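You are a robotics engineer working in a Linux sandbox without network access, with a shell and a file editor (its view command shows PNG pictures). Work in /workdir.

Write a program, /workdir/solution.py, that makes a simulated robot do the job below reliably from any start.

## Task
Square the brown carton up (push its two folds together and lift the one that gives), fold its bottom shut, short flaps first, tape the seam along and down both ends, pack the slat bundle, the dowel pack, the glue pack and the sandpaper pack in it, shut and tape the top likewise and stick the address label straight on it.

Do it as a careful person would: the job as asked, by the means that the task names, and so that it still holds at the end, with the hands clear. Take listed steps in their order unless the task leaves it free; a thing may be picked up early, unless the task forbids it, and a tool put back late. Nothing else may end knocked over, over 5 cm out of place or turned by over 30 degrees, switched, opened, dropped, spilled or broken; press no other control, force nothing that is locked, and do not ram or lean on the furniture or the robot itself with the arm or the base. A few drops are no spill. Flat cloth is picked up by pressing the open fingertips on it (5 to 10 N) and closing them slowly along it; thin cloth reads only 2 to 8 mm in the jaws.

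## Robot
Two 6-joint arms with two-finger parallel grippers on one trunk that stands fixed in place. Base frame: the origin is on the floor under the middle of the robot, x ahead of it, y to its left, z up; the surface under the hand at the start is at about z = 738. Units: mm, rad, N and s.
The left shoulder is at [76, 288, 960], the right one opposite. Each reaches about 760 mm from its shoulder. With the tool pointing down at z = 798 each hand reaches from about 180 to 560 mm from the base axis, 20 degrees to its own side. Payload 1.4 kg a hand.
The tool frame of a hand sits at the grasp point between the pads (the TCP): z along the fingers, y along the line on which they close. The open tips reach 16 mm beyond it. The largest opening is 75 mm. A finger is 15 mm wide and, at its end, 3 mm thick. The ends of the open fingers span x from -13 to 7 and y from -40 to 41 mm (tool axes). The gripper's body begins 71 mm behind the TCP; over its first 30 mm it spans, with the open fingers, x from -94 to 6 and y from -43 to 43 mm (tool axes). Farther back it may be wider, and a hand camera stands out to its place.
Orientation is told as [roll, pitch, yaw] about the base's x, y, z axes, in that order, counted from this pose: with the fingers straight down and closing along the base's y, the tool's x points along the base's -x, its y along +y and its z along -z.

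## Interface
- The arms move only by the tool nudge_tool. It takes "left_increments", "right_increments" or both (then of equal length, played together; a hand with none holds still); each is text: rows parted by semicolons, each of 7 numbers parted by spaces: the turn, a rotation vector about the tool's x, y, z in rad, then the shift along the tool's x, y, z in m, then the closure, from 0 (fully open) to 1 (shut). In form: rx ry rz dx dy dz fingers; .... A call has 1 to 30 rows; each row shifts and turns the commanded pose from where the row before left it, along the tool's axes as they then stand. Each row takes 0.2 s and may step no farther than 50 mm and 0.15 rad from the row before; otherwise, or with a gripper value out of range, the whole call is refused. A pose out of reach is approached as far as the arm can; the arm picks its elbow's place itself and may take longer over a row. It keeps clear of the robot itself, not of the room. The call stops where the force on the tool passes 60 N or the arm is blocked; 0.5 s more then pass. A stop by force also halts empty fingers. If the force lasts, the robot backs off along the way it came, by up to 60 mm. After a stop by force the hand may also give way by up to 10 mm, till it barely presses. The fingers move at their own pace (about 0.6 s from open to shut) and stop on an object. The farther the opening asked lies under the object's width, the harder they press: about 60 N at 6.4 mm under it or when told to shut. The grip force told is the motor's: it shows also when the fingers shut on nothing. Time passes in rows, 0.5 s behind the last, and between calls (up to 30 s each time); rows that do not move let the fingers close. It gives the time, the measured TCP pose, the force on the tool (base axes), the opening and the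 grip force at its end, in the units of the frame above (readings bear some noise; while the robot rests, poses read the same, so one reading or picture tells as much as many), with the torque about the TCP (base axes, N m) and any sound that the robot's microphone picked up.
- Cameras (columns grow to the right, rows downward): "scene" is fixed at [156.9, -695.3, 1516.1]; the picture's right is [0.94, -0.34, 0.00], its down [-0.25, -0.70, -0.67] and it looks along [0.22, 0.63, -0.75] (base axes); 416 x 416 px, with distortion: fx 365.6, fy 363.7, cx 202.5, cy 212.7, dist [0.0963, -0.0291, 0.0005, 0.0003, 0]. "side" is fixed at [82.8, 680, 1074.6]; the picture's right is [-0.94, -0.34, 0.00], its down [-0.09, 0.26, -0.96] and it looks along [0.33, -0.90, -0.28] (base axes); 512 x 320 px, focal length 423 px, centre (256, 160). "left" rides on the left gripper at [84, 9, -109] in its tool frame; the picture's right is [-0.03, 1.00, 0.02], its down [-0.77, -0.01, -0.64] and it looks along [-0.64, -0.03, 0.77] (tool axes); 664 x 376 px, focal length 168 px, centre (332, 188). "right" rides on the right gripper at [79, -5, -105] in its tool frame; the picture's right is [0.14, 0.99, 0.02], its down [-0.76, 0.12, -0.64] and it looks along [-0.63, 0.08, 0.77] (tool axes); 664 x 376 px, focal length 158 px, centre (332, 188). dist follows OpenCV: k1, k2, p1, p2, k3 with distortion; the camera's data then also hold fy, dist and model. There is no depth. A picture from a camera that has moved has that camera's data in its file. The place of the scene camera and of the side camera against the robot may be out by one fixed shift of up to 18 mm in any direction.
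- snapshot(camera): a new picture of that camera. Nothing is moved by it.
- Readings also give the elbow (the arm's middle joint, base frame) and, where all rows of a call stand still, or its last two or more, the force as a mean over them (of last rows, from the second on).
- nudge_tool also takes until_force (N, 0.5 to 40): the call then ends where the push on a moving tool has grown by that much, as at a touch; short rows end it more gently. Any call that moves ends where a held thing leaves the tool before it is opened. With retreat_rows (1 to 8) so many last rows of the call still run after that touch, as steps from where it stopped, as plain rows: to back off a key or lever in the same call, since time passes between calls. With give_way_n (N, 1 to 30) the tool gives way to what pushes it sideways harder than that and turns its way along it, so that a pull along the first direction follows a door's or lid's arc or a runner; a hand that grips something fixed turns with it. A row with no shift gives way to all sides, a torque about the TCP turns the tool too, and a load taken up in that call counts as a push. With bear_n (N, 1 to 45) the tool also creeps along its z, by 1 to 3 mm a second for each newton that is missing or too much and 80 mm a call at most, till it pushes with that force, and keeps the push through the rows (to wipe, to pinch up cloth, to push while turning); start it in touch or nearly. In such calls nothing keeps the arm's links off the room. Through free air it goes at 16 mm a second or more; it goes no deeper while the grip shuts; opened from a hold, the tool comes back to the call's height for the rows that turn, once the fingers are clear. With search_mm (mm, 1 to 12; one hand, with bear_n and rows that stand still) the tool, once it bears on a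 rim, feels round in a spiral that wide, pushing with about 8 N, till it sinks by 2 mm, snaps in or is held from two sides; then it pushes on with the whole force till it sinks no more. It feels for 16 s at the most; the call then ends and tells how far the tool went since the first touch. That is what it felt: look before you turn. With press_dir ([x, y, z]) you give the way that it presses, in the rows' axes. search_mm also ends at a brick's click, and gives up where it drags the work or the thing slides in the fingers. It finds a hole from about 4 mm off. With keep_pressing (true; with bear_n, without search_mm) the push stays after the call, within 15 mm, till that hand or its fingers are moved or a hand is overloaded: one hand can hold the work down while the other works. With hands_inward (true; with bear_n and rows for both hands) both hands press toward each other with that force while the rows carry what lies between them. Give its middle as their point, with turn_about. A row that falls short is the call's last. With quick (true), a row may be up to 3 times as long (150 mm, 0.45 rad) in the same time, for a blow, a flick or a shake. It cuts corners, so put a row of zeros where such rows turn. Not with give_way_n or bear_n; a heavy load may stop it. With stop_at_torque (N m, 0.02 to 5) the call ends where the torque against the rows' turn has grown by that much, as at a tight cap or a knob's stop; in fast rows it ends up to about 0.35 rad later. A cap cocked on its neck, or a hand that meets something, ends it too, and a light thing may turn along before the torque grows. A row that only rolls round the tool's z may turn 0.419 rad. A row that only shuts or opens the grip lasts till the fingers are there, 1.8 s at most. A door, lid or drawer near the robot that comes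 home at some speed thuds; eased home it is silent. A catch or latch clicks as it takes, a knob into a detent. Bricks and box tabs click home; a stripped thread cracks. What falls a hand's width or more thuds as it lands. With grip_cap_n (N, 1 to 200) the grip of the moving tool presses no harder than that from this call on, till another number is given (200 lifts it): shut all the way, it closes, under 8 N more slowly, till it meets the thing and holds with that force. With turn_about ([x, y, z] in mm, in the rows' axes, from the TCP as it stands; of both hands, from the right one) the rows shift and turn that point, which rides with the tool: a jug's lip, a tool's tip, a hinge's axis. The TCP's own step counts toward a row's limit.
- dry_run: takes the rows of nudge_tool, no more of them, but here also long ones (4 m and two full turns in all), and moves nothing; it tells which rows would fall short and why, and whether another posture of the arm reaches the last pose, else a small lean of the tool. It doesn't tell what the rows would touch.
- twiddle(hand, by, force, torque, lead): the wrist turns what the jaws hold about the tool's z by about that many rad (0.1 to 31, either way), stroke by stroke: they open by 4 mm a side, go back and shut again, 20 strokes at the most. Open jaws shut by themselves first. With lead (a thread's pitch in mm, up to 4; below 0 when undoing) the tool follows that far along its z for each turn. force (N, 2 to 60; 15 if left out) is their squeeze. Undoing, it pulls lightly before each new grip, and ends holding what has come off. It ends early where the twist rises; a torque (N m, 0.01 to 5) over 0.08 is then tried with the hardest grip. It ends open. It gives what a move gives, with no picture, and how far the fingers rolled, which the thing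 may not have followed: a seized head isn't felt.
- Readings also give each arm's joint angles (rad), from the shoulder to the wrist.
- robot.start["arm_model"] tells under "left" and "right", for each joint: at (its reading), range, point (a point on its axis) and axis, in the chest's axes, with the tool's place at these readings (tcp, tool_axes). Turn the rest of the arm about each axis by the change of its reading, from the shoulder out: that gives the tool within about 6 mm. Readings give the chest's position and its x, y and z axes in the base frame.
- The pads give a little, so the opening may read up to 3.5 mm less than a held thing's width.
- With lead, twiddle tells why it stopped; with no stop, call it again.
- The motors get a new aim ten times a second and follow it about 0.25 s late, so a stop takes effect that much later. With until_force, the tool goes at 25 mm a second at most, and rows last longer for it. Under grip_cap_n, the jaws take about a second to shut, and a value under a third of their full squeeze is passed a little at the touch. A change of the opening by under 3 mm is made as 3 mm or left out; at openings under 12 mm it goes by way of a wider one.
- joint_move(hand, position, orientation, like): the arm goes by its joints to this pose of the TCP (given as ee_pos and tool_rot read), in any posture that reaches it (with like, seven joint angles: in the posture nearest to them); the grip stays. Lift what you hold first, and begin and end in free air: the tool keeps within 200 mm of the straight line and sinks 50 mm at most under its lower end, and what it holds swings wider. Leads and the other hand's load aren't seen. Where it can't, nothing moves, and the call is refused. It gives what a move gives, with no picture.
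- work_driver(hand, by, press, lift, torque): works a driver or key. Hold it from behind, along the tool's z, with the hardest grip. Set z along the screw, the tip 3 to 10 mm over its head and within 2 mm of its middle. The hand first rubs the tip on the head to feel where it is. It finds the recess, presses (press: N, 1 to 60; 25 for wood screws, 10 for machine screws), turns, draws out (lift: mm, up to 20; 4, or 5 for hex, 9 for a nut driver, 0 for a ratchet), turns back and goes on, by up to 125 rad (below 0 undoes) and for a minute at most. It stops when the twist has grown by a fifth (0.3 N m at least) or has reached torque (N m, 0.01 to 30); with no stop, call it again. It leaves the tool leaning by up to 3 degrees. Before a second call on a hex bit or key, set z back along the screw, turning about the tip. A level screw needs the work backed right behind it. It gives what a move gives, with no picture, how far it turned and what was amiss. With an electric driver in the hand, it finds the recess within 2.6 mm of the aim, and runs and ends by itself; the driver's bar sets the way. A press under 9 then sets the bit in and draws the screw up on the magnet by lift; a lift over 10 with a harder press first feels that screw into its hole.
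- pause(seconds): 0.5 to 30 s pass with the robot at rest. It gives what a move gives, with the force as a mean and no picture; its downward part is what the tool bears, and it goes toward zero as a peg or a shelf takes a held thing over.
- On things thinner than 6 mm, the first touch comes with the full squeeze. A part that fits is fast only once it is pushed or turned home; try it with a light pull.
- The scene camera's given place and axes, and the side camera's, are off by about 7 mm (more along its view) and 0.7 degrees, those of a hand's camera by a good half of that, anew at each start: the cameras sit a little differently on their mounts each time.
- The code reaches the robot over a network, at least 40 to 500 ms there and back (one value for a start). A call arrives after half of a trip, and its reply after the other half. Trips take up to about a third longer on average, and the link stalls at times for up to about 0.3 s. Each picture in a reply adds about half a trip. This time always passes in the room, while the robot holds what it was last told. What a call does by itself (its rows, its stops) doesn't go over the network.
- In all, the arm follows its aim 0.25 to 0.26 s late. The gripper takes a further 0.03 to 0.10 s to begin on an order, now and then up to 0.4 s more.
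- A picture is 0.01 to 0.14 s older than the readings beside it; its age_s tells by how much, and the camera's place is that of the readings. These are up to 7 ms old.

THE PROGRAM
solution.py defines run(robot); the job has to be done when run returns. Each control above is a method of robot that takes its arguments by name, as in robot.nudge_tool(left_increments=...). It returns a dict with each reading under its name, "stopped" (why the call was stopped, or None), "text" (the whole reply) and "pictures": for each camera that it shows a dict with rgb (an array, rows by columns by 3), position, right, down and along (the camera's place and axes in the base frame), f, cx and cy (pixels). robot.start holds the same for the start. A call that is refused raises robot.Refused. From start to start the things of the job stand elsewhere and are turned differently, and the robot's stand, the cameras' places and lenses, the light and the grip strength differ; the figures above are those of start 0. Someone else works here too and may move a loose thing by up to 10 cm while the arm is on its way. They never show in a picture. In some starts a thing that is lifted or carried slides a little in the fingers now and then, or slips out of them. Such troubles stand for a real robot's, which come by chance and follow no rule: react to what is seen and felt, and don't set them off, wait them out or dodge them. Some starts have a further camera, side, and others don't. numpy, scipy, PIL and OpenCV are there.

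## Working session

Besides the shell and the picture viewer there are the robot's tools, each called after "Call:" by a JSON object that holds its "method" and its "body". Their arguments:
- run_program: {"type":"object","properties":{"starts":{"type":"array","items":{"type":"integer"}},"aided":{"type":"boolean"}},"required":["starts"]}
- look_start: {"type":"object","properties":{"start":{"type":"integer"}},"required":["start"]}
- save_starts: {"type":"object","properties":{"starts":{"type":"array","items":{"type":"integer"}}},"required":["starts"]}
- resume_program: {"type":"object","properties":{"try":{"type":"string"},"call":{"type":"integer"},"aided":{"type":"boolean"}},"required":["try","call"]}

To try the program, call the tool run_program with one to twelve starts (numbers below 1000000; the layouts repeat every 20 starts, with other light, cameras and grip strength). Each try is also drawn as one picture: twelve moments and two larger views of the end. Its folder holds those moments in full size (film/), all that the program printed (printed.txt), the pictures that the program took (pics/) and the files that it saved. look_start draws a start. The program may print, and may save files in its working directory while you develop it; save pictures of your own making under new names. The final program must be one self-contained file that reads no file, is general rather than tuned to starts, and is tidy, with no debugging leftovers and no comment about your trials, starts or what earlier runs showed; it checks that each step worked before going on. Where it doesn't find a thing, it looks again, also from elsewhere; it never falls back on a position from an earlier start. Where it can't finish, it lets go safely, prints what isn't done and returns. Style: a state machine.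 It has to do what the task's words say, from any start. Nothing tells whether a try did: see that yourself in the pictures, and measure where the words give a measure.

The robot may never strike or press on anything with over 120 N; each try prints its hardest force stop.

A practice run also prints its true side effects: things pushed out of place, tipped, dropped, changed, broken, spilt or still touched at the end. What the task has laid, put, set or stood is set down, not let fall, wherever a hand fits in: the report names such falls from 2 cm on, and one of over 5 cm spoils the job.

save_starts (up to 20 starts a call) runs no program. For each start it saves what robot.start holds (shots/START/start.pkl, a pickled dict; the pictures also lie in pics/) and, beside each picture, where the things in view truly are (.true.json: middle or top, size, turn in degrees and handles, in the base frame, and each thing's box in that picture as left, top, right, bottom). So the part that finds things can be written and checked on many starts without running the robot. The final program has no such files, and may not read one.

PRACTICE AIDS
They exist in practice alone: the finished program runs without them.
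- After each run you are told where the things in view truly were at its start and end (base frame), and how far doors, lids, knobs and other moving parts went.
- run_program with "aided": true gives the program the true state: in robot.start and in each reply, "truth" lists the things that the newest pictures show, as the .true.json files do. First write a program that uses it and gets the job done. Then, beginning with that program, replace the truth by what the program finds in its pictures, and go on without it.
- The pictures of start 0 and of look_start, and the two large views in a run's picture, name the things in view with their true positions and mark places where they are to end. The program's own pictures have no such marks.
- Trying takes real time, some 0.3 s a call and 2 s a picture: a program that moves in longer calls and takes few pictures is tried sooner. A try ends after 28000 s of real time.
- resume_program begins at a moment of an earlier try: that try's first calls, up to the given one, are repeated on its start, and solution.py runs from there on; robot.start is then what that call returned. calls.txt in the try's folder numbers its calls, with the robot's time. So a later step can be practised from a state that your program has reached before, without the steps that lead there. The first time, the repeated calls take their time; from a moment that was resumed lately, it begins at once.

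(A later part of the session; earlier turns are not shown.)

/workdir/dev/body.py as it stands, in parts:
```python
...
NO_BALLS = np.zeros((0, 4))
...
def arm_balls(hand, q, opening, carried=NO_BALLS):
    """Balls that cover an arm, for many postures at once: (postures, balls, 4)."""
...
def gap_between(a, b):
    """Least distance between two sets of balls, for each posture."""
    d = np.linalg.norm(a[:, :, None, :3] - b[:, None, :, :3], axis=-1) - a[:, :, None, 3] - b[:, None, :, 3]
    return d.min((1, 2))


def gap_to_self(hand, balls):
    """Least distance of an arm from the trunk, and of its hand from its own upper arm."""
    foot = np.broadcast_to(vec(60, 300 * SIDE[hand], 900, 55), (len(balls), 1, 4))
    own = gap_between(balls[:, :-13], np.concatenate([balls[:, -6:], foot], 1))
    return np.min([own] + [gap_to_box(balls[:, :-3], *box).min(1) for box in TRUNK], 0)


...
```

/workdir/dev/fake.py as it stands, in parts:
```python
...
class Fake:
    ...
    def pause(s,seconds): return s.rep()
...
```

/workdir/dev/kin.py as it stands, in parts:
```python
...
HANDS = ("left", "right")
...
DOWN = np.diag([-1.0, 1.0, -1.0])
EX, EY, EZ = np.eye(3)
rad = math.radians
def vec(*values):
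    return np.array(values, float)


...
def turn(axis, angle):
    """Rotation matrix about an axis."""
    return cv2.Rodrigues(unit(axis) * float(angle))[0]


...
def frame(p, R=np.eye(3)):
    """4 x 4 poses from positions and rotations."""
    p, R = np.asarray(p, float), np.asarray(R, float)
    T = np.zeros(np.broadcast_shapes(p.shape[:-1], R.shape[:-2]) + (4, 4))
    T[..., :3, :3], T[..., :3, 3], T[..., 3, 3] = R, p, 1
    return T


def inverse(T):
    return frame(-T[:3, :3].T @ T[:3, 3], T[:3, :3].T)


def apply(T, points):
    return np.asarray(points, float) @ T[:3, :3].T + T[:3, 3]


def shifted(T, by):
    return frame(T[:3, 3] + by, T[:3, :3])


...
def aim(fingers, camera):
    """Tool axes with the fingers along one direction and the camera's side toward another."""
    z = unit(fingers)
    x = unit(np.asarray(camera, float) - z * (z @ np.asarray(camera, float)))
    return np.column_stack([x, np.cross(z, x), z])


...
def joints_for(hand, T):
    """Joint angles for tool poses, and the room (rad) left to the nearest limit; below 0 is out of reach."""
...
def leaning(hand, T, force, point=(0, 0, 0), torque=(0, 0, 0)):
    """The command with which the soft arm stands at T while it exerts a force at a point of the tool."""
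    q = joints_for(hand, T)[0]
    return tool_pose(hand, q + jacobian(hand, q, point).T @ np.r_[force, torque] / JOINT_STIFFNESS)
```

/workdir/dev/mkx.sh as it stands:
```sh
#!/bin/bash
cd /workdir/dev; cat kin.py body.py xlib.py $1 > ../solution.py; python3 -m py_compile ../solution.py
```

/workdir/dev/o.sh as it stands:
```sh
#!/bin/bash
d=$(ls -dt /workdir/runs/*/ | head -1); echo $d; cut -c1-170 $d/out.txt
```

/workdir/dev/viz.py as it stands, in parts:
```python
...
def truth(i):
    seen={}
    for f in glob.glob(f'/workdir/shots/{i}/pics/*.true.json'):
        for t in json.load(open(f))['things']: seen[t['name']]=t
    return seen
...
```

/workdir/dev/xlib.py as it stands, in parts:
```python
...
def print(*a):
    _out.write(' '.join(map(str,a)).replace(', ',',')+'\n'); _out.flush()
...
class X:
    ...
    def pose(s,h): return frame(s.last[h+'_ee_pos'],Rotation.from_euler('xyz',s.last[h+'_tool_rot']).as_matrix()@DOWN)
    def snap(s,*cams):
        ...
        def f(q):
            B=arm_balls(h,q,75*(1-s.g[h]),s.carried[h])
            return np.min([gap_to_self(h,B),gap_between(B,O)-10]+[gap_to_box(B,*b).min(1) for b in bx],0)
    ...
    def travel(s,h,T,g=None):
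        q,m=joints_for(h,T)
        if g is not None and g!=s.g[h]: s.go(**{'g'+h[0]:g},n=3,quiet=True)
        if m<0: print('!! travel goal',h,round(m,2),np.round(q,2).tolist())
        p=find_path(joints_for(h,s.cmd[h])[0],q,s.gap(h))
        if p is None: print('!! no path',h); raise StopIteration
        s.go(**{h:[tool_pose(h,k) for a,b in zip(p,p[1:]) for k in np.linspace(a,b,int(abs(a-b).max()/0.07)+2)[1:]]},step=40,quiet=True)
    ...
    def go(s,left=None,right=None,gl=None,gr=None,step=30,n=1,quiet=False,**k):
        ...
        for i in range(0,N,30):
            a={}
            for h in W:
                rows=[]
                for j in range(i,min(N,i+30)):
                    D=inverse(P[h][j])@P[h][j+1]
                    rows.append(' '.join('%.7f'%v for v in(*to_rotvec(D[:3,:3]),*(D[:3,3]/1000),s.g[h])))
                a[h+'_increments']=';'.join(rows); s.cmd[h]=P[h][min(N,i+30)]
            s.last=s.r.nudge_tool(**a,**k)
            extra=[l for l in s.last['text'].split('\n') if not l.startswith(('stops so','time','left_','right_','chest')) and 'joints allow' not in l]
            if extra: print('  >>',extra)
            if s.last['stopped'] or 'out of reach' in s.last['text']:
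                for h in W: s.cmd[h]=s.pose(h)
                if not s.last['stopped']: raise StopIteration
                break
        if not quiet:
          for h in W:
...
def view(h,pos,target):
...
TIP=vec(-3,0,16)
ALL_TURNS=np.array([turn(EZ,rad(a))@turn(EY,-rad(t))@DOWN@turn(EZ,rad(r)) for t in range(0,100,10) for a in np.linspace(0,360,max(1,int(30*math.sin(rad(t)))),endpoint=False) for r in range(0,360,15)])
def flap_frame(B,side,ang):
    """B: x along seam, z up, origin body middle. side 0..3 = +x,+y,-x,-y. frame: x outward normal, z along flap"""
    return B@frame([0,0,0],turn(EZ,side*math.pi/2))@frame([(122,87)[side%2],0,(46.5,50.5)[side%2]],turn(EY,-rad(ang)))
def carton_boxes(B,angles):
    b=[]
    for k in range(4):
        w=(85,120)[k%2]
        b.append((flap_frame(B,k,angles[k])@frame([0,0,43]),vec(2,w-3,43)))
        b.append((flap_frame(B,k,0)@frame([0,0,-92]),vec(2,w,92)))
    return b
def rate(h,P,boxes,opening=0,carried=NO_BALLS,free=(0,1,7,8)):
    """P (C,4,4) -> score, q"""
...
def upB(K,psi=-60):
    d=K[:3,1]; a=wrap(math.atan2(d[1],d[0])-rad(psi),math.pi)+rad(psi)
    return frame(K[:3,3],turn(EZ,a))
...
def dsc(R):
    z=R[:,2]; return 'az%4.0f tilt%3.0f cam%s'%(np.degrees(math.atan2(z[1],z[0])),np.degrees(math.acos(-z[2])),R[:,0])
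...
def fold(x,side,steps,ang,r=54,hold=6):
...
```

```bash
cd /workdir/dev; cat >> xlib.py <<'E'
def pinch_grips(w):
    """grips in flap frame (x normal, y along hinge, z radial), with params"""
    G=[];PP=[]
    for phi in range(-90,91,15):
        for s in np.linspace(-w+15,w-15,7):
            if abs(phi)>45 and s*np.sign(phi)<w-16: continue
            for c in (1,-1):
                z=vec(0,-math.sin(rad(phi)),-math.cos(rad(phi))); G.append(frame([0,s,72],aim(z,c*np.cross(EX,z)))); PP.append((phi,int(s),c))
    return np.array(G),PP
E
cat > t5.py <<'E'
import os; os.chdir('/tmp/fake')
exec(open('/workdir/dev/kin.py').read()+open('/workdir/dev/body.py').read()+open('/workdir/dev/xlib.py').read()); del print
for z in (877,793):
 for cx in (370,460):
  for psi in (-90,-60,-35):
   B=frame([cx,0,z],turn(EZ,rad(psi))); o=[]
   for side in (0,2,1,3):
    G,PP=pinch_grips((82,117)[side%2])
    for h in HANDS:
      S=rate(h,flap_frame(B,side,0)@G@frame([0,0,-45]),[])[0]; top=None
      for a in range(0,91,15):
        ang=[0,0,0,0] if side%2==0 else [90,0,90,0]; ang[side]=a; bx=carton_boxes(B,ang); del bx[2*side]
        S=np.minimum(S,rate(h,flap_frame(B,side,a)@G,bx,4)[0])
        if S.max()>15: top=a
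      o.append('%s%d:%4s'%(h[0],side,top))
   print(z,cx,psi,' '.join(o))
E
time python3 t5.py
```

```text
877 370 -90 l0:  45 r0:  45 l2:  45 r2:  45 l1:  75 r1:  75 l3:  45 r3:  45
877 370 -60 l0:None r0:  45 l2:  15 r2:  45 l1:  45 r1:None l3:  75 r3:  15
877 370 -35 l0:None r0:  45 l2:   0 r2:  45 l1:  60 r1:None l3:  45 r3:  15
877 460 -90 l0:None r0:  45 l2:  45 r2:None l1:None r1:None l3:  45 r3:  45
877 460 -60 l0:None r0:  45 l2:  15 r2:  45 l1:  60 r1:None l3:  75 r3:None
877 460 -35 l0:None r0:  45 l2:None r2:  45 l1:  75 r1:None l3:  60 r3:  15
793 370 -90 l0:  45 r0:  45 l2:  45 r2:  45 l1:  60 r1:  60 l3:  45 r3:  45
793 370 -60 l0:None r0:  45 l2:  15 r2:  45 l1:  45 r1:  45 l3:  45 r3:  30
793 370 -35 l0:None r0:  45 l2:  15 r2:  45 l1:  45 r1:None l3:  45 r3:  15
793 460 -90 l0:  45 r0:  45 l2:  45 r2:  45 l1:  75 r1:  75 l3:  45 r3:  45
793 460 -60 l0:None r0:  45 l2:  15 r2:  45 l1:  45 r1:None l3:  60 r3:  15
793 460 -35 l0:None r0:  45 l2:   0 r2:  45 l1:  45 r1:None l3:  45 r3:  15
real	0m2.518s
user	0m2.147s
sys	0m0.177s
```

```bash
cd /workdir/dev; cat >> xlib.py <<'E'
def crease(x,h,side,ang0,top=60):
    B=upB(x.K); G,PP=pinch_grips((82,117)[side%2]); x.cb=carton_boxes(B,ang0)
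    S=rate(h,flap_frame(B,side,ang0[side])@G@frame([0,0,-55]),[])[0]
    for a in range(0,top+1,10):
        ang=list(ang0); ang[side]=a; bx=carton_boxes(B,ang); del bx[2*side]
        S2=np.minimum(S,rate(h,flap_frame(B,side,a)@G,bx,4)[0])
        if S2.max()<12: break
        S=S2; end=a
    i=S.argmax(); print('   turn',PP[i],S[i],end)
    def P(a,F=0,M=0): f=flap_frame(B,side,a); return leaning(h,f@G[i],-F*EZ,torque=-M*f[:3,1])
    x.travel(h,P(ang0[side])@frame([0,0,-55]),.45); x.go(**{h:P(ang0[side])},quiet=True); x.go(**{'g'+h[0]:1},n=4)
    a0=0
    for a in (15,30,45,end):
        x.go(**{h:[P(k,5,.2) for k in np.linspace(a0,a,5)]}); a0=a; x.snap('side')
    x.r.pause(seconds=3); x.go(**{h:[P(k) for k in np.linspace(end,end*.55,5)]},quiet=True); x.go(**{'g'+h[0]:.6},n=3,quiet=True); x.go(**{h:x.cmd[h]@frame([0,0,-55])},quiet=True); x.snap('side')
    return end*.55
E
cat > x1.py <<'E'
def main(x):
    x.snap('scene','side'); x.cb=carton_boxes(upB(x.K),[90,0,90,0])
    x.travel('right',frame([330,-280,1000],aim([.4,0,-1],-EX)))
    a=crease(x,'left',3,[90,0,90,0]); b=crease(x,'left',1,[90,0,90,a])
    fold(x,{'right':3,'left':1},((20,0),(45,2),(70,3),(92,6)),lambda a:[90,a,90,a],r=62)
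E
./mkx.sh x1.py; time python3 fake.py 033 8; cat /tmp/fake/out.txt | grep turn
```

```text
fake done
   turn (-75,-102,-1) 25.89186363988291 60
   turn (60,102,1) 25.90601357483487 50
   turn gap 35 l 27 az -86 tilt 60 cam[-0.5  0.4 -0.7] r 27 az  14 tilt 60 cam[-0.2 -0.8 -0.6]
real	0m3.323s
user	0m3.141s
sys	0m0.308s
```

Call:
{"method": "resume_program", "body": {"try": "033_start5", "call": 202, "aided": true}}

```text
start 5: the program ran to its end; ended at 391 s after 51 calls; force stops 0; side effects: none; picture: runs/037_start5/film.png
truly, at the start (base frame, mm): brown carton middle [253.0, 16.0, 743.0], turned -90.0 degrees; slat bundle middle [331.0, 262.0, 752.0], turned -170.0 degrees; brown carton inside top [208.0, 16.0, 829.0], turned -90.0 degrees; dowel pack middle [310.0, 343.0, 756.0], turned -34.0 degrees; glue pack middle [477.0, 31.0, 757.0], turned 16.0 degrees; sandpaper pack middle [522.0, 357.0, 752.0], turned -97.0 degrees; address label middle [512.0, -216.0, 816.0], turned -84.0 degrees; brown carton back wall middle [253.0, -154.0, 752.0], turned to 178.0 degrees (shut 90.0, open 0.0); brown carton back top flap middle [347.0, -154.0, 752.0], turned to 0.0 degrees (shut 90.0, open 0.0); brown carton left wall middle [252.0, 51.0, 749.0], turned to 2.0 degrees (shut 90.0, open 0.0); brown carton front top flap middle [346.0, 16.0, 743.0], turned to 0.0 degrees (shut 90.0, open 0.0); brown carton back bottom flap middle [160.0, -154.0, 752.0], turned to 0.0 degrees (shut 90.0, open 0.0); brown carton left top flap middle [342.0, 51.0, 749.0], turned to 0.0 degrees (shut 90.0, open 0.0); brown carton front bottom flap middle [159.0, 15.0, 743.0], turned to 0.0 degrees (shut 90.0, open 0.0); brown carton left bottom flap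 middle [162.0, 51.0, 749.0], turned to 0.0 degrees (shut 90.0, open 0.0); label feeder middle [538.0, -213.0, 778.0], turned -84.0 degrees
truly, at the end (base frame, mm): brown carton middle [290.0, -48.0, 877.0], turned -59.0 degrees; slat bundle middle [339.0, 345.0, 752.0], turned -178.0 degrees; brown carton inside top [365.0, -4.0, 922.0], turned -59.0 degrees; dowel pack middle [304.0, 389.0, 756.0], turned 2.0 degrees; glue pack middle [567.0, -4.0, 757.0], turned 44.0 degrees; sandpaper pack middle [522.0, 357.0, 752.0], turned -97.0 degrees; address label middle [512.0, -216.0, 816.0], turned -84.0 degrees; brown carton front bottom flap middle [320.0, -31.0, 954.0], turned to 52.9 degrees (shut 90.0, open 0.0); brown carton back bottom flap middle [415.0, 19.0, 957.0], turned to 48.1 degrees (shut 90.0, open 0.0); brown carton right bottom flap middle [409.0, -74.0, 914.0], turned to 103.0 degrees (shut 90.0, open 0.0); brown carton left bottom flap middle [325.0, 60.0, 920.0], turned to 95.0 degrees (shut 90.0, open 0.0); brown carton back wall middle [443.0, 35.0, 877.0], turned to 92.3 degrees (shut 90.0, open 0.0); brown carton right wall middle [429.0, -111.0, 877.0], turned to 87.7 degrees (shut 90.0, open 0.0); brown carton left wall middle [304.0, 98.0, 877.0], turned to 87.7 degrees (shut 90.0, open 0.0); brown carton front top flap middle [292.0, -47.0, 783.0], turned to 2.1 degrees (shut 90.0, open 0.0); brown carton back top flap middle [441.0, 34.0, 783.0], turned to 2.2 degrees (shut 90.0, open 0.0)
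truly, parts that move: brown carton back wall turns from 90 (shut) to 0 (open) degrees: 178 at the start, 90.9 to 178 on the way, 92.3 at the end; brown carton back top flap turns from 90 (shut) to 0 (open) degrees: 0 at the start, 0 to 7.4 on the way, 2.2 at the end; brown carton left wall turns from 90 (shut) to 0 (open) degrees: 2 at the start, 2 to 89.1 on the way, 87.7 at the end; brown carton front top flap turns from 90 (shut) to 0 (open) degrees: 0 at the start, -2.2 to 2.6 on the way, 2.1 at the end; brown carton back bottom flap turns from 90 (shut) to 0 (open) degrees: 0 at the start, -1.7 to 83.3 on the way, 48.1 at the end; brown carton left top flap turns from 90 (shut) to 0 (open) degrees: 0 at the start, -0.5 to 0 on the way, -0.5 at the end; brown carton front bottom flap turns from 90 (shut) to 0 (open) degrees: 0 at the start, -0.7 to 90.4 on the way, 52.9 at the end; brown carton left bottom flap turns from 90 (shut) to 0 (open) degrees: 0 at the start, 0 to 95.2 on the way, 95 at the end
```

```bash
cd /workdir; dev/o.sh | sed 's/lbf=95 lw=88 rbf=103//; s/ w 0.0//'; tail -1 runs/037*/calls.txt
```

```text
/workdir/runs/037_start5/
   snap 0 scene K[376  -1 877] rpy[ 30   0 180] 
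   snap 1 side K[376  -1 877] rpy[ 30   0 180] 
   turn (-75,-102,-1) 25.929272931118135 60
l t322 [249,45,1004] err [-1,1,4] [0,-1,0] F [0,0,1] w 2.4 
l t324 [265,56,999] err [14,-8,39] [-4,-9,0] F [-1,-1,6] w 2.4 
   snap 2 side K[367  -6 878] rpy[ 29   0 180] fbf=13 lbf=95 lw=89 rbf=103
l t326 [283,65,993] err [15,-5,34] [-3,-9,0] F [0,1,5] w 2.4 
   snap 3 side K[368  -6 877] rpy[  29    0 -180] fbf=28 lbf=95 lw=89 rbf=103
l t328 [297,72,982] err [14,-2,28] [-2,-8,0] F [1,-1,6] w 2.4 
   snap 4 side K[367  -7 878] rpy[ 29   0 180] fbf=42 lbf=95 lw=89 rbf=103
l t330 [309,78,966] err [13,0,22] [-1,-7,1] F [2,-1,5] w 2.4 
   snap 5 side K[366  -7 877] rpy[ 29   0 180] fbf=57 ftf=3 lbf=95 lw=89 rbf=103
   snap 6 side K[364  -7 877] rpy[  29    0 -180] fbf=31 lbf=95 lw=89 rbf=103
   turn (60,102,1) 25.888574670113993 50
l t346 [391,126,1005] err [0,1,5] [0,0,0] F [0,0,0] w 2.6 
l t347 [374,118,1000] err [13,-8,32] [-4,-5,-1] F [2,-1,3] w 2.6 
   snap 7 side K[363  -7 878] rpy[ 30   0 180] bbf=15 fbf=31 
l t349 [357,109,991] err [13,-10,36] [-4,-6,0] F [1,0,4] w 2.6 
   snap 8 side K[363  -7 878] rpy[  30    0 -180] bbf=30 fbf=31 
l t351 [343,101,978] err [11,-11,38] [-5,-6,0] F [0,0,5] w 2.6 
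   snap 9 side K[364  -5 878] rpy[ 30  -1 180] bbf=44 fbf=31 
l t353 [340,99,973] err [10,-11,37] [-5,-5,0] F [-1,-1,4] w 2.6 
   snap 10 side K[364  -6 878] rpy[  30    0 -180] bbf=49 fbf=31 
   snap 11 side K[364  -6 877] rpy[ 30   0 180] bbf=26 fbf=31 
   turn gap 35 l 27 az -86 tilt 60 cam[ 0.5  0.5 -0.8] r 27 az  29 tilt 60 cam[-0.1 -0.6 -0.7]
   snap 12 side K[364  -7 877] rpy[ 30   0 180] bbf=26 fbf=31 
   snap 13 side K[364  -7 877] rpy[  30    0 -180] bbf=26 fbf=31 
l t377 [409,38,983] err [14,6,11] [0,-4,1] F [3,2,2] 
r t377 [312,-44,984] err [2,-5,7] [0,-1,0] F [-4,-1,4] 
   snap 14 side K[370  -5 877] rpy[ 31   0 180] bbf=39 btf=4 fbf=49 
l t379 [401,31,968] err [22,2,26] [-1,-7,1] F [2,2,6] 
r t379 [329,-31,969] err [10,6,24] [3,-4,-1] F [0,-1,6] 
   snap 15 side K[368  -6 877] rpy[ 31   0 180] bbf=56 btf=3 fbf=78 
l t381 [397,28,941] err [26,-10,39] [-5,-9,-1] F [3,0,5] 
r t381 [337,-25,957] err [26,23,57] [9,-9,-1] F [-3,-2,12] 
   snap 16 side K[374  -2 877] rpy[  31    0 -180] bbf=83 btf=7 fbf=90 
   snap 17 side K[366  -7 877] rpy[ 31   0 180] bbf=48 fbf=53 
253 391.1 s snapshot
```

```bash
cd /workdir/dev; cat > gun.py <<'E'
GT=frame([-50,-17.5,-3],turn(EY,rad(-20))@turn(EZ,math.pi)@DOWN)
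GN=frame([140.5,-49.5,0],turn(EZ,rad(45)))
_gb=np.array([[-140,-17,0,18],[-110,-17,0,18],[-80,-17,0,18],[32,9,0,60],[140,-49,15,16],[140,-49,-15,16],[125,-20,15,14],[125,-20,-15,14],[100,-30,-15,20]],float)
GUN_BALLS=np.c_[apply(inverse(GT),_gb[:,:3]),_gb[:,3]]
def gunN(C,p,tilt,F=(0,0,0)):
    T=C@frame(p,np.column_stack([EX,EZ,-EY])@turn(EZ,-rad(tilt)))@inverse(GN)@GT
    com=apply(inverse(GT),[15,-5,0]); rol=apply(inverse(GT),GN[:3,3])
    return leaning('right',T,vec(0,0,4.5)+C[:3,:3]@F,rol,np.cross(T[:3,:3]@(com-rol)/1000,[0,0,4.5]))
def gungo(x,C,W,step=10,cams=('left',),**k):
    W=W if isinstance(W,list) else [W]
    r=x.go(right=[gunN(C,*w) for w in W],step=step,quiet=True,**k); M=inverse(C)@x.pose('right')@inverse(GT)@GN
    print(np.round(W[-1][0]),*W[-1][1:],'->',M[:3,3].round(),'tilt %.0f'%np.degrees(math.atan2(M[0,1],M[2,1])),'ax',np.degrees(M[[0,2],2]).round(),'F',C[:3,:3].T@r['right_force'],'L',C[:3,:3].T@r['left_force']); x.snap(*cams)
E
cat > x1.py <<'E'
def main(x):
    x.snap('scene','side'); B=upB(x.K); C=B@frame([0,0,52.5]); x.cb=carton_boxes(B,[90,50,90,50])
    g=x.truth['red tape gun']; G=frame(g['centre'],turn(EZ,rad(g['yaw'])))
    x.travel('right',shifted(G@GT,[0,0,90])); x.go(gr=0,n=3,quiet=True)
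    R=C[:3,:3]@turn(EY,-rad(30))@DOWN; L=frame(apply(C,[-92,0,4])-R@TIP,R)
    x.travel('left',shifted(L,[0,0,70])); x.go(gl=0,n=3,quiet=True)
    x.go(right=G@GT,left=leaning('left',L,-5*EZ,TIP),step=12); x.go(left=leaning('left',L,-14*EZ,TIP),gr=1,n=5); x.snap('left')
    x.go(right=shifted(G@GT,[0,0,150]),step=15,quiet=True); x.skip=('red tape gun',); x.carried={'left':NO_BALLS,'right':GUN_BALLS}
    x.travel('right',gunN(C,[180,0,-20],45))
    go=lambda *a,**k: gungo(x,C,*a,**k)
    go(([150,0,-55],45),cams=('side',)); go(([137,0,-55],45,(-5,0,0)),cams=('side',)); x.r.pause(seconds=1)
    go(([137,0,-5],45,(-5,0,0)))
    go([([124+13*math.cos(a),0,13*math.sin(a)],45,(-5*math.cos(a),0,-5*math.sin(a))) for a in np.linspace(0,1.57,5)]+[([110,0,13],40,(-1,0,-6))])
    go(([40,0,13],25,(-1,0,-6)),cams=('left','side')); go(([30,0,50],25),cams=('left','side','scene'))
E
./mkx.sh "gun.py x1.py"; time python3 fake.py 037
```

```text
Traceback (most recent call last):
  File "/workdir/dev/fake.py", line 37, in <module>
    m.run(Fake(sys.argv[1])); os.system('grep -n "!!" out.txt; echo fake done')
    ~~~~~^^^^^^^^^^^^^^^^^^^
  File "/workdir/solution.py", line 327, in run
    try: main(x)
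         ~~~~^^^
  File "/workdir/solution.py", line 474, in main
    g=x.truth['red tape gun']; G=frame(g['centre'],turn(EZ,rad(g['yaw'])))
      ~~~~~~~^^^^^^^^^^^^^^^^
KeyError: 'red tape gun'

real	0m1.051s
user	0m0.791s
sys	0m0.122s
```

```bash
cd /workdir/dev; python3 - <<'E'
from viz import *
for i in range(20):
    t=truth(i); print(i,[ (k,v['centre'],v['yaw']) for k,v in t.items() if 'gun' in k or 'tape' in k])
print(open('/workdir/shots/5/pics/000_side.true.json').read()[:600])
E
grep -l "tape gun" ../runs/*_start5/pics/*.json | head -3; python3 - <<'E'
import glob,pickle
for f in sorted(glob.glob('/workdir/runs/*_start5/log.pkl')):
    o=[(l['cam'],t) for l in pickle.load(open(f,'rb')) for t in l.get('truth') or [] if 'gun' in t['name']]
    if o: print(f,o[0]); break
E
```

```text
0 []
1 []
2 [('red tape gun', [244.0, -445.0, 777.0], 3.0)]
3 [('red tape gun', [421.0, -314.0, 779.0], -31.0)]
4 []
5 []
6 [('red tape gun', [412.0, -320.0, 759.0], 8.0)]
7 []
8 [('red tape gun', [358.0, -492.0, 777.0], -2.0)]
9 [('red tape gun', [315.0, -515.0, 766.0], 58.0)]
10 [('red tape gun', [394.0, -423.0, 763.0], 23.0)]
11 []
12 []
13 []
14 [('red tape gun', [36.0, -530.0, 763.0], -53.0)]
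15 [('red tape gun', [297.0, -519.0, 770.0], 33.0)]
16 [('red tape gun', [417.0, -335.0, 778.0], -16.0)]
17 []
18 []
19 [('red tape gun', [572.0, -297.0, 771.0], 37.0)]
{"time_s": 0.0, "things": [{"name": "brown carton", "centre": [253.0, 16.0, 743.0], "size": [240.0, 101.0, 4.0], "yaw": -90.0, "tilt": 0, "foot_top_z": [741.0, 744.0]}, {"name": "slat bundle", "centre": [331.0, 262.0, 752.0], "size": [200.0, 45.0, 23.0], "yaw": -170.0, "tilt": 0, "foot_top_z": [741.0, 764.0], "box": [181, 123, 198, 185]}, {"name": "brown carton inside", "top": [208.0, 16.0, 829.0], "size": [228.0, 158.0], "yaw": -90.0}, {"name": "dowel pack", "centre": [310.0, 343.0, 756.0], "size": [79.0, 45.0, 30.0], "yaw": -34.0, "tilt": 0, "foot_top_z": [741.0, 771.0], "box": [150, 143, 17
/workdir/runs/007_start5/log.pkl ('left', {'name': 'red tape gun', 'centre': [478.0, -415.0, 770.0], 'size': [307.0, 125.0, 58.0], 'yaw': 58.0, 'tilt': 0, 'foot_top_z': [741.0, 799.0], 'handles': [[443.0, -503.0, 770.0]]})
```

```bash
cd /workdir/dev; sed -i "s/g=x.truth\['red tape gun'\];/g=x.truth['red tape gun']=dict(centre=[478,-415,770],size=[307,125,58],yaw=58);/" x1.py; ./mkx.sh "gun.py x1.py"; time python3 fake.py 037
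```

```text
fake done
real	0m1.527s
user	0m1.545s
sys	0m0.112s
```

Call:
{"method": "resume_program", "body": {"try": "037_start5", "call": 252, "aided": true}}

```text
start 5: the program ran to its end; ended at 438 s after 28 calls; force stops 0; side effects: carton back bottom is still touched; carton front bottom is still touched; tape gun is still touched; picture: runs/038_start5/film.png
truly, at the start (base frame, mm): brown carton middle [253.0, 16.0, 743.0], turned -90.0 degrees; slat bundle middle [331.0, 262.0, 752.0], turned -170.0 degrees; brown carton inside top [208.0, 16.0, 829.0], turned -90.0 degrees; dowel pack middle [310.0, 343.0, 756.0], turned -34.0 degrees; glue pack middle [477.0, 31.0, 757.0], turned 16.0 degrees; sandpaper pack middle [522.0, 357.0, 752.0], turned -97.0 degrees; address label middle [512.0, -216.0, 816.0], turned -84.0 degrees; brown carton back wall middle [253.0, -154.0, 752.0], turned to 178.0 degrees (shut 90.0, open 0.0); brown carton back top flap middle [347.0, -154.0, 752.0], turned to 0.0 degrees (shut 90.0, open 0.0); brown carton left wall middle [252.0, 51.0, 749.0], turned to 2.0 degrees (shut 90.0, open 0.0); brown carton front top flap middle [346.0, 16.0, 743.0], turned to 0.0 degrees (shut 90.0, open 0.0); brown carton back bottom flap middle [160.0, -154.0, 752.0], turned to 0.0 degrees (shut 90.0, open 0.0); brown carton left top flap middle [342.0, 51.0, 749.0], turned to 0.0 degrees (shut 90.0, open 0.0); brown carton front bottom flap middle [159.0, 15.0, 743.0], turned to 0.0 degrees (shut 90.0, open 0.0); brown carton left bottom flap middle [162.0, 51.0, 749.0], turned to 0.0 degrees (shut 90.0, open 0.0); label feeder middle [538.0, -213.0, 778.0], turned -84.0 degrees
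truly, at the end (base frame, mm): brown carton middle [290.0, -45.0, 879.0], turned -59.0 degrees; slat bundle middle [339.0, 345.0, 752.0], turned -178.0 degrees; brown carton inside top [364.0, 0.0, 923.0], turned -59.0 degrees; dowel pack middle [304.0, 389.0, 756.0], turned 2.0 degrees; glue pack middle [567.0, -4.0, 757.0], turned 44.0 degrees; sandpaper pack middle [522.0, 357.0, 752.0], turned -97.0 degrees; address label middle [512.0, -216.0, 816.0], turned -84.0 degrees; brown carton left bottom flap middle [323.0, 64.0, 921.0], turned to 95.0 degrees (shut 90.0, open 0.0); red tape gun middle [392.0, -33.0, 1121.0], turned -61.0 degrees; brown carton left wall middle [302.0, 101.0, 877.0], turned to 87.7 degrees (shut 90.0, open 0.0); brown carton front bottom flap middle [327.0, -22.0, 929.0], turned to 90.4 degrees (shut 90.0, open 0.0); brown carton back bottom flap middle [404.0, 18.0, 929.0], turned to 90.6 degrees (shut 90.0, open 0.0); brown carton back wall middle [442.0, 40.0, 879.0], turned to 92.3 degrees (shut 90.0, open 0.0); brown carton left top flap middle [303.0, 100.0, 787.0], turned to -0.5 degrees (shut 90.0, open 0.0); brown carton right bottom flap middle [409.0, -70.0, 917.0], turned to 103.0 degrees (shut 90.0, open 0.0); brown carton front top flap middle [292.0, -46.0, 785.0], turned to 2.0 degrees (shut 90.0, open 0.0)
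truly, parts that move: brown carton back wall turns from 90 (shut) to 0 (open) degrees: 178 at the start, 90.9 to 178 on the way, 92.3 at the end; brown carton back top flap turns from 90 (shut) to 0 (open) degrees: 0 at the start, 0 to 7.4 on the way, 2.2 at the end; brown carton left wall turns from 90 (shut) to 0 (open) degrees: 2 at the start, 2 to 89.1 on the way, 87.7 at the end; brown carton front top flap turns from 90 (shut) to 0 (open) degrees: 0 at the start, -2.2 to 2.6 on the way, 2 at the end; brown carton back bottom flap turns from 90 (shut) to 0 (open) degrees: 0 at the start, -1.7 to 90.6 on the way, 90.6 at the end; brown carton left top flap turns from 90 (shut) to 0 (open) degrees: 0 at the start, -0.5 to 0 on the way, -0.5 at the end; brown carton front bottom flap turns from 90 (shut) to 0 (open) degrees: 0 at the start, -0.7 to 90.4 on the way, 90.4 at the end; brown carton left bottom flap turns from 90 (shut) to 0 (open) degrees: 0 at the start, 0 to 95.2 on the way, 95 at the end
```

```bash
cd /workdir; dev/o.sh | sed 's/lbf=95 lw=88 rbf=103//; s/ w 0.0//'; tail -n +253 runs/038*/calls.txt | sed 's/ s / /; s/nudge_tool/n/; s/snapshot/S/' | tr '\n' ';'; python3 dev/sheet.py - 3 540 left side
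```

```text
/workdir/runs/038_start5/
   snap 0 scene K[366  -7 877] rpy[ 31   0 180] bbf=48 fbf=53 
   snap 1 side K[366  -7 877] rpy[ 31   0 180] bbf=48 fbf=53 
l t410 [317,85,954] err [15,-8,24] [-3,-4,0] F [0,0,8] w 74.6 
r t410 [464,-467,769] err [-2,0,2] [0,0,0] F [-1,0,0] w 74.9 
l t412 [315,86,942] err [37,-28,35] [-8,-9,0] F [1,-1,11] w 74.4 
r t412 [466,-468,770] err [0,-1,3] [0,0,0] F [0,1,2] w 21.8 
   snap 2 left K[368  -6 877] rpy[  31    0 -180] bbf=89 fbf=90 
[150   0 -55] 45 -> [151.   1. -50.] tilt 45 ax [-0. -0.] F [-0.4 -1.1 -4.9] L [ 0.8 -0.1 10.7]
   snap 3 side K[368  -6 877] rpy[ 31   0 180] bbf=89 fbf=90 
[137   0 -55] 45 (-5,0,0) -> [133.   3. -47.] tilt 46 ax [ 0. -1.] F [ 4.5  0.6 -4.1] L [-0.7  1.  13.6]
   snap 4 side K[367  -4 878] rpy[  31   -1 -180] bbf=90 fbf=90 
  >> ['heard: rip']
[137   0  -5] 45 (-5,0,0) -> [130.  -2.  -3.] tilt 47 ax [0. 0.] F [ 3.9 -0.3 -4.7] L [-2.4  0.5 15.2]
   snap 5 left K[365  -3 880] rpy[ 31  -2 180] bbf=90 fbf=90 
  >> ['heard: rip']
[110   0  13] 40 (-1,0,-6) -> [127. -38. -21.] tilt 39 ax [-2.  8.] F [ 2.5  0.4 -3.1] L [-0.4  0.  12.1]
   snap 6 left K[365  -3 880] rpy[  31   -1 -180] bbf=90 fbf=90 
  >> ['heard: snap']
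[40  0 13] 25 (-1,0,-6) -> [109. -46.  -4.] tilt 17 ax [-7.  7.] F [ 7.6  0.1 -2.3] L [-4.2  0.3 18.4]
   snap 7 left K[358   4 887] rpy[ 31  -5 180] bbf=91 fbf=90 
   snap 8 side K[358   4 887] rpy[ 31  -5 180] bbf=91 fbf=90 
[30  0 50] 25 -> [35. -1. 56.] tilt 25 ax [-0. -0.] F [-0.8  0.2 -3.3] L [0.8 0.6 9.9]
   snap 9 left K[366  -3 879] rpy[ 31  -1 180] bbf=91 fbf=90 
   snap 10 side K[366  -3 879] rpy[ 31  -1 180] bbf=91 fbf=90 
   snap 11 scene K[366  -3 879] rpy[ 31  -1 180] bbf=91 fbf=90 
253 391.1 S;254 391.3 S;255 398.3 n;256 400.9 n;257 402.5 n;258 406.5 n;259 408.3 n;260 410.5 n;261 412.2 n;262 412.4 S;263 415.1 n;264 421.7 n;265 423.3 n;266 423.5 S;267 425.4 n;268 425.5 S;269 427.1 pause;270 428.9 n;271 429.1 S;272 431.8 n;273 431.9 S;274 435.1 n;275 435.2 S;276 435.4 S;277 437.8 n;278 437.9 S;279 438.1 S;280 438.3 S;/workdir/runs/038_start5 10
```

View /workdir/pics/z.png

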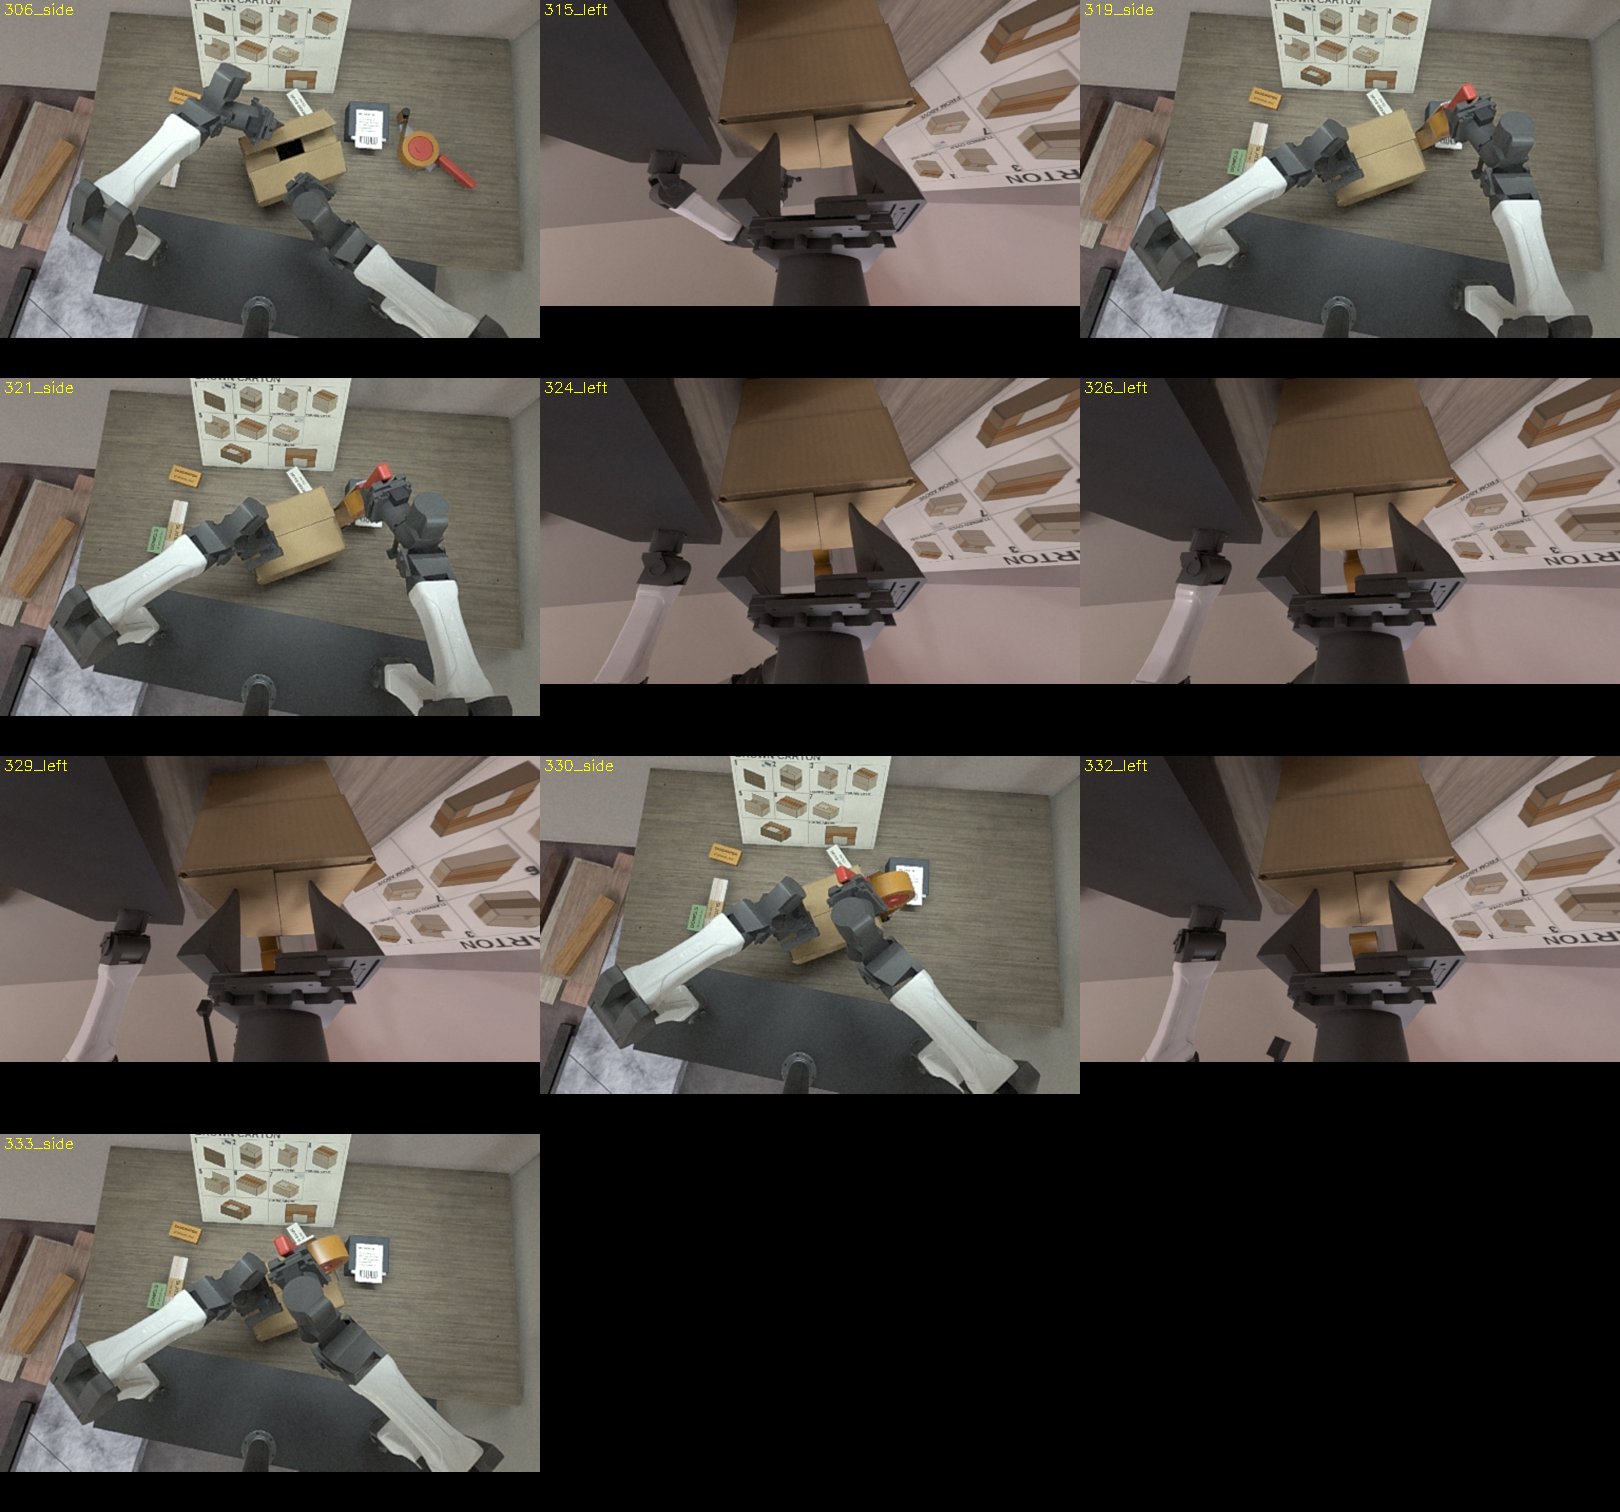

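```bash
cd /workdir; ls runs/038_start5/film; python3 -c "
import cv2
i=cv2.imread('runs/038_start5/film.png'); print(i.shape); cv2.imwrite('pics/z.png',i[int(i.shape[0]*.55):])"
```

```text
00_296s.png
01_312s.png
02_330s.png
03_347s.png
04_370s.png
05_391s.png
06_391s.png
07_391s.png
08_412s.png
09_435s.png
10_438s.png
11_438s.png
(1000, 1280, 3)
```

View /workdir/pics/z.png

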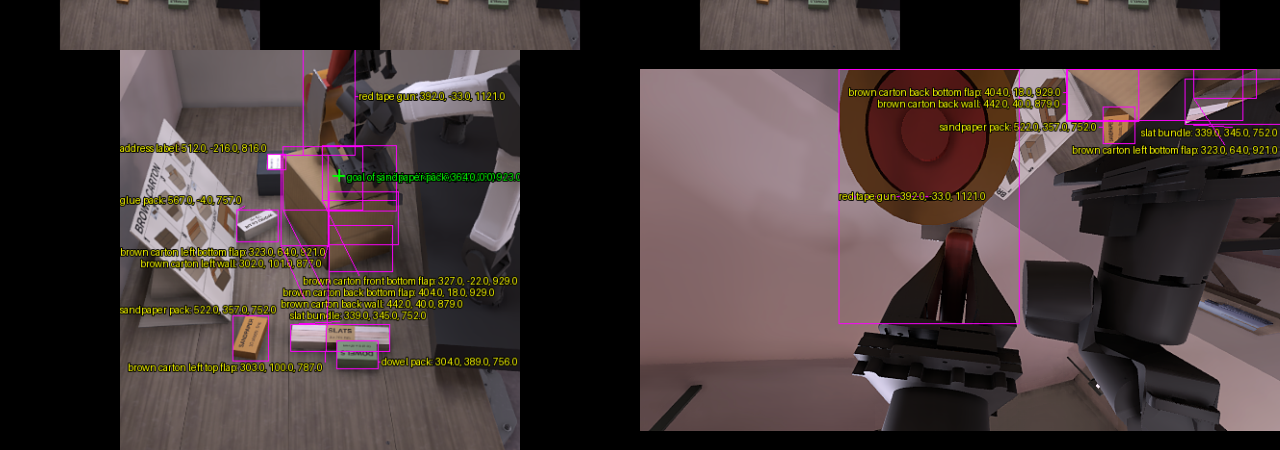

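```bash
cd /workdir/dev; cat > t5.py <<'E'
import os; os.chdir('/tmp/fake')
exec(''.join(open('/workdir/dev/%s.py'%k).read() for k in('kin','body','xlib','gun'))); del print
W=[([160,0,-55],45),([137,0,-55],45),([137,0,20],45),([100,0,13],35),([0,0,13],25),([-60,0,13],15),([-124,0,13],0),([-137,0,0],-20),([-137,0,-60],-25),([-137,0,-60],10),([-160,0,-60],20)]
for z in (930,846):
 for cx,cy in ((370,0),(370,-100),(450,0),(450,-100),(450,100)):
  for psi in (-90,-75,-60,-45,-30):
    C=frame([cx,cy,z],turn(EZ,rad(psi))); P=np.array([gunN(C,*w) for w in W]); q,m=joints_for('right',P)
    RB=arm_balls('right',q,22,GUN_BALLS); gs=gap_to_self('right',RB); best=(-999,)
    if m.min()<0.0: print(z,cx,cy,psi,'reach',m.argmin(),round(m.min(),2)); continue
    for s in (-60,0,60):
        S,ql=rate('left',frame(apply(C,[s,65,0])-ALL_TURNS@TIP,ALL_TURNS),[(C@frame([0,0,-100]),vec(124,89,100))])
        I=np.flatnonzero(S>10)[::3]; LB=arm_balls('left',ql[I],0); g=np.array([gap_between(LB,RB[k][None]) for k in range(3,len(W))]); i=g.min(0).argmax()
        if g.min(0)[i]>best[0]: best=(round(g.min(0)[i]),int(g[:,i].argmin()+3),s,dsc(ALL_TURNS[I[i]]))
    print(z,cx,cy,psi,'m%.2f@%d self%.0f'%(m.min(),m.argmin(),gs.min()),*best)
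E
time python3 t5.py
```

```text
930 370 0 -90 reach 8 -0.64
930 370 0 -75 reach 8 -0.02
930 370 0 -60 m0.04@7 self9 -37 7 60 az  29 tilt 60 cam[-0.6  0.8 -0.2]
930 370 0 -45 m0.27@8 self-30 -25 8 0 az-115 tilt 60 cam[-0.2 -0.5  0.9]
930 370 0 -30 m0.41@8 self-72 57 4 60 az -99 tilt 80 cam[-1.   0.1  0.3]
930 370 -100 -90 reach 8 -0.42
930 370 -100 -75 reach 7 -0.02
930 370 -100 -60 m0.13@8 self13 -1 7 -60 az -90 tilt 70 cam[-0.5  0.3 -0.8]
930 370 -100 -45 m0.23@8 self-44 41 4 0 az-112 tilt 80 cam[-0.9  0.4  0. ]
930 370 -100 -30 m0.32@8 self-77 54 4 60 az-112 tilt 80 cam[-0.3 -0.1  1. ]
930 450 0 -90 reach 8 -0.02
930 450 0 -75 reach 7 -0.02
930 450 0 -60 m0.14@7 self45 -50 8 0 az  33 tilt 50 cam[-0.8  0.3 -0.5]
930 450 0 -45 m0.43@8 self25 -11 8 -60 az -72 tilt 60 cam[-0.4  0.4 -0.8]
930 450 0 -30 m0.17@2 self-6 42 8 -60 az -99 tilt 80 cam[-1.   0.1  0.3]
930 450 -100 -90 reach 7 -0.02
930 450 -100 -75 m0.16@8 self82 -38 9 -60 az -64 tilt 70 cam[-0.7 -0.1 -0.7]
930 450 -100 -60 m0.30@8 self59 -6 8 -60 az -90 tilt 70 cam[-0.3  0.3 -0.9]
930 450 -100 -45 m0.44@8 self22 35 7 -60 az -90 tilt 70 cam[-0.9  0.2 -0.5]
930 450 -100 -30 m0.14@2 self-13 55 4 60 az -96 tilt 90 cam[-1.   0.1 -0.3]
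930 450 100 -90 reach 8 -0.18
930 450 100 -75 reach 7 -0.02
930 450 100 -60 reach 7 -0.02
930 450 100 -45 m0.14@7 self18 -38 10 60 az  49 tilt 50 cam[ 0.  -0.7 -0.7]
930 450 100 -30 reach 2 -0.02
846 370 0 -90 reach 8 -0.52
846 370 0 -75 reach 8 -0.02
846 370 0 -60 m0.13@8 self9 -48 7 60 az-114 tilt 40 cam[-0.7 -0.4  0.6]
846 370 0 -45 m0.27@8 self-28 -20 8 -60 az-116 tilt 70 cam[-0.1 -0.3  0.9]
846 370 0 -30 m0.41@8 self-72 54 8 60 az -99 tilt 80 cam[-0.7 -0.   0.7]
846 370 -100 -90 reach 8 -0.29
846 370 -100 -75 m0.03@8 self15 -47 5 -60 az -19 tilt 40 cam[0.7 0.5 0.5]
846 370 -100 -60 m0.13@8 self8 5 7 -60 az -90 tilt 70 cam[-0.5  0.3 -0.8]
846 370 -100 -45 m0.23@8 self-44 47 7 60 az-116 tilt 70 cam[ 0.1 -0.4  0.9]
846 370 -100 -30 m0.29@8 self-79 52 4 60 az-112 tilt 80 cam[-0.8  0.2  0.5]
846 450 0 -90 reach 8 -0.02
846 450 0 -75 reach 8 -0.02
846 450 0 -60 m0.27@8 self26 -41 9 60 az  19 tilt 40 cam[0.1 0.9 0.3]
846 450 0 -45 m0.43@8 self9 -9 7 -60 az -64 tilt 70 cam[-0.6  0.  -0.8]
846 450 0 -30 m0.32@8 self-6 46 5 -60 az -99 tilt 80 cam[-0.9  0.1  0.5]
846 450 -100 -90 reach 8 -0.02
846 450 -100 -75 m0.16@8 self53 -40 6 -60 az -77 tilt 30 cam[-0.9 -0.4  0.1]
846 450 -100 -60 m0.30@8 self22 0 7 -60 az -90 tilt 70 cam[-0.9  0.2 -0.5]
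846 450 -100 -45 m0.42@8 self4 37 7 -60 az-103 tilt 70 cam[-0.1 -0.3  0.9]
846 450 -100 -30 m0.03@8 self-13 52 4 60 az -96 tilt 90 cam[-1.   0.1 -0.3]
846 450 100 -90 reach 8 -0.07
846 450 100 -75 reach 8 -0.02
846 450 100 -60 reach 8 -0.02
846 450 100 -45 m0.32@8 self16 -52 8 -60 az -86 tilt 60 cam[-0.7 -0.4  0.6]
846 450 100 -30 m0.54@2 self3 -20 8 -60 az -90 tilt 70 cam[-0.3 -0.3  0.9]
real	0m11.532s
user	0m10.206s
sys	0m1.066s
```

```bash
cd /workdir/dev; python3 - <<'E'
s=open('x1.py').read()
s=s[:s.index("    go(([150,0,-55]")]+'''    go(([150,0,-55],45),cams=()); go(([137,0,-55],45,(-2.5,0,0)),cams=())
    go([([137,0,-10],45,(-2.5,0,0)),([137,0,10],45,(-1,0,0)),([135,0,30],45,(0,0,1))],cams=())
    go([([112,0,32],42,(0,0,1))]); go([([108,0,13],40,(0,0,0))],cams=()); go([([100,0,13],40,(0,0,-3))],cams=())
    go(([50,0,13],40,(0,0,-3)),cams=('left','side'))
    x.go(left=shifted(L,[0,0,8]),quiet=True); x.go(left=shifted(L,[-20,70,40]),quiet=True); x.snap('left')
    x.cb=carton_boxes(B,[90,90,90,90]); x.travel('left',view('left',vec(480,330,1000),apply(C,[-100,0,0])))
    go(([-60,0,13],15,(0,0,-3))); go(([-118,0,13],0,(0,0,-3)),cams=()); go([([-124,0,13],0,(0,0,0)),([-140,0,5],-20)]); go(([-137,0,-55],-25))
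    for t in (-10,0,10): go(([-137,0,-55],t),cams=())
    go(([-160,0,-40],20)); go([([-170,0,50],30),([0,0,60],45),([200,0,40],45)],step=30,cams=('left','side','scene'))
'''
open('x1.py','w').write(s)
E
./mkx.sh "gun.py x1.py"; time python3 fake.py 037
```

```text
44:  !! self [-13.9 171.3   9.3]
48:  !! self [-68.  171.3   6.4]
52:  !! self [-68.  171.3   6.4]
55:  !! self [-15.1 171.3  22.3]
fake done
real	0m1.771s
user	0m1.852s
sys	0m0.098s
```

```bash
cd /workdir/dev; sed -i "s/view('left',vec(480,330,1000),apply(C,\[-100,0,0\]))/view('left',vec(360,470,980),apply(C,[-100,0,0]))/" x1.py; ./mkx.sh "gun.py x1.py"; time python3 fake.py 037
```

```text
45:  !! self [-8.8 57.   9.3]
49:  !! self [-40.9  57.    6.4]
53:  !! self [-40.9  57.    6.4]
fake done
real	0m1.607s
user	0m1.644s
sys	0m0.090s
```

```bash
cd /workdir/dev; sed -i "s/view('left',vec(360,470,980),apply(C,\[-100,0,0\]))/frame([470,330,950],aim([0,-.6,-1],-EX))/" x1.py; ./mkx.sh "gun.py x1.py"; time python3 fake.py 037
```

```text
37:!! travel goal left -0.13 [-0.25,0.93,0.69,1.67,1.05,-0.29]
38:  !! reach left -0.13 [-0.25,0.93,0.69,1.67,1.05,-0.29] 20 21
45:  !! self [ 3.  61.2  9.3]
49:  !! self [-63.2  61.2   6.4]
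53:  !! self [-63.2  61.2   6.4]
56:  !! self [-5.9 61.2 22.3]
fake done
real	0m1.502s
user	0m1.528s
sys	0m0.108s
```

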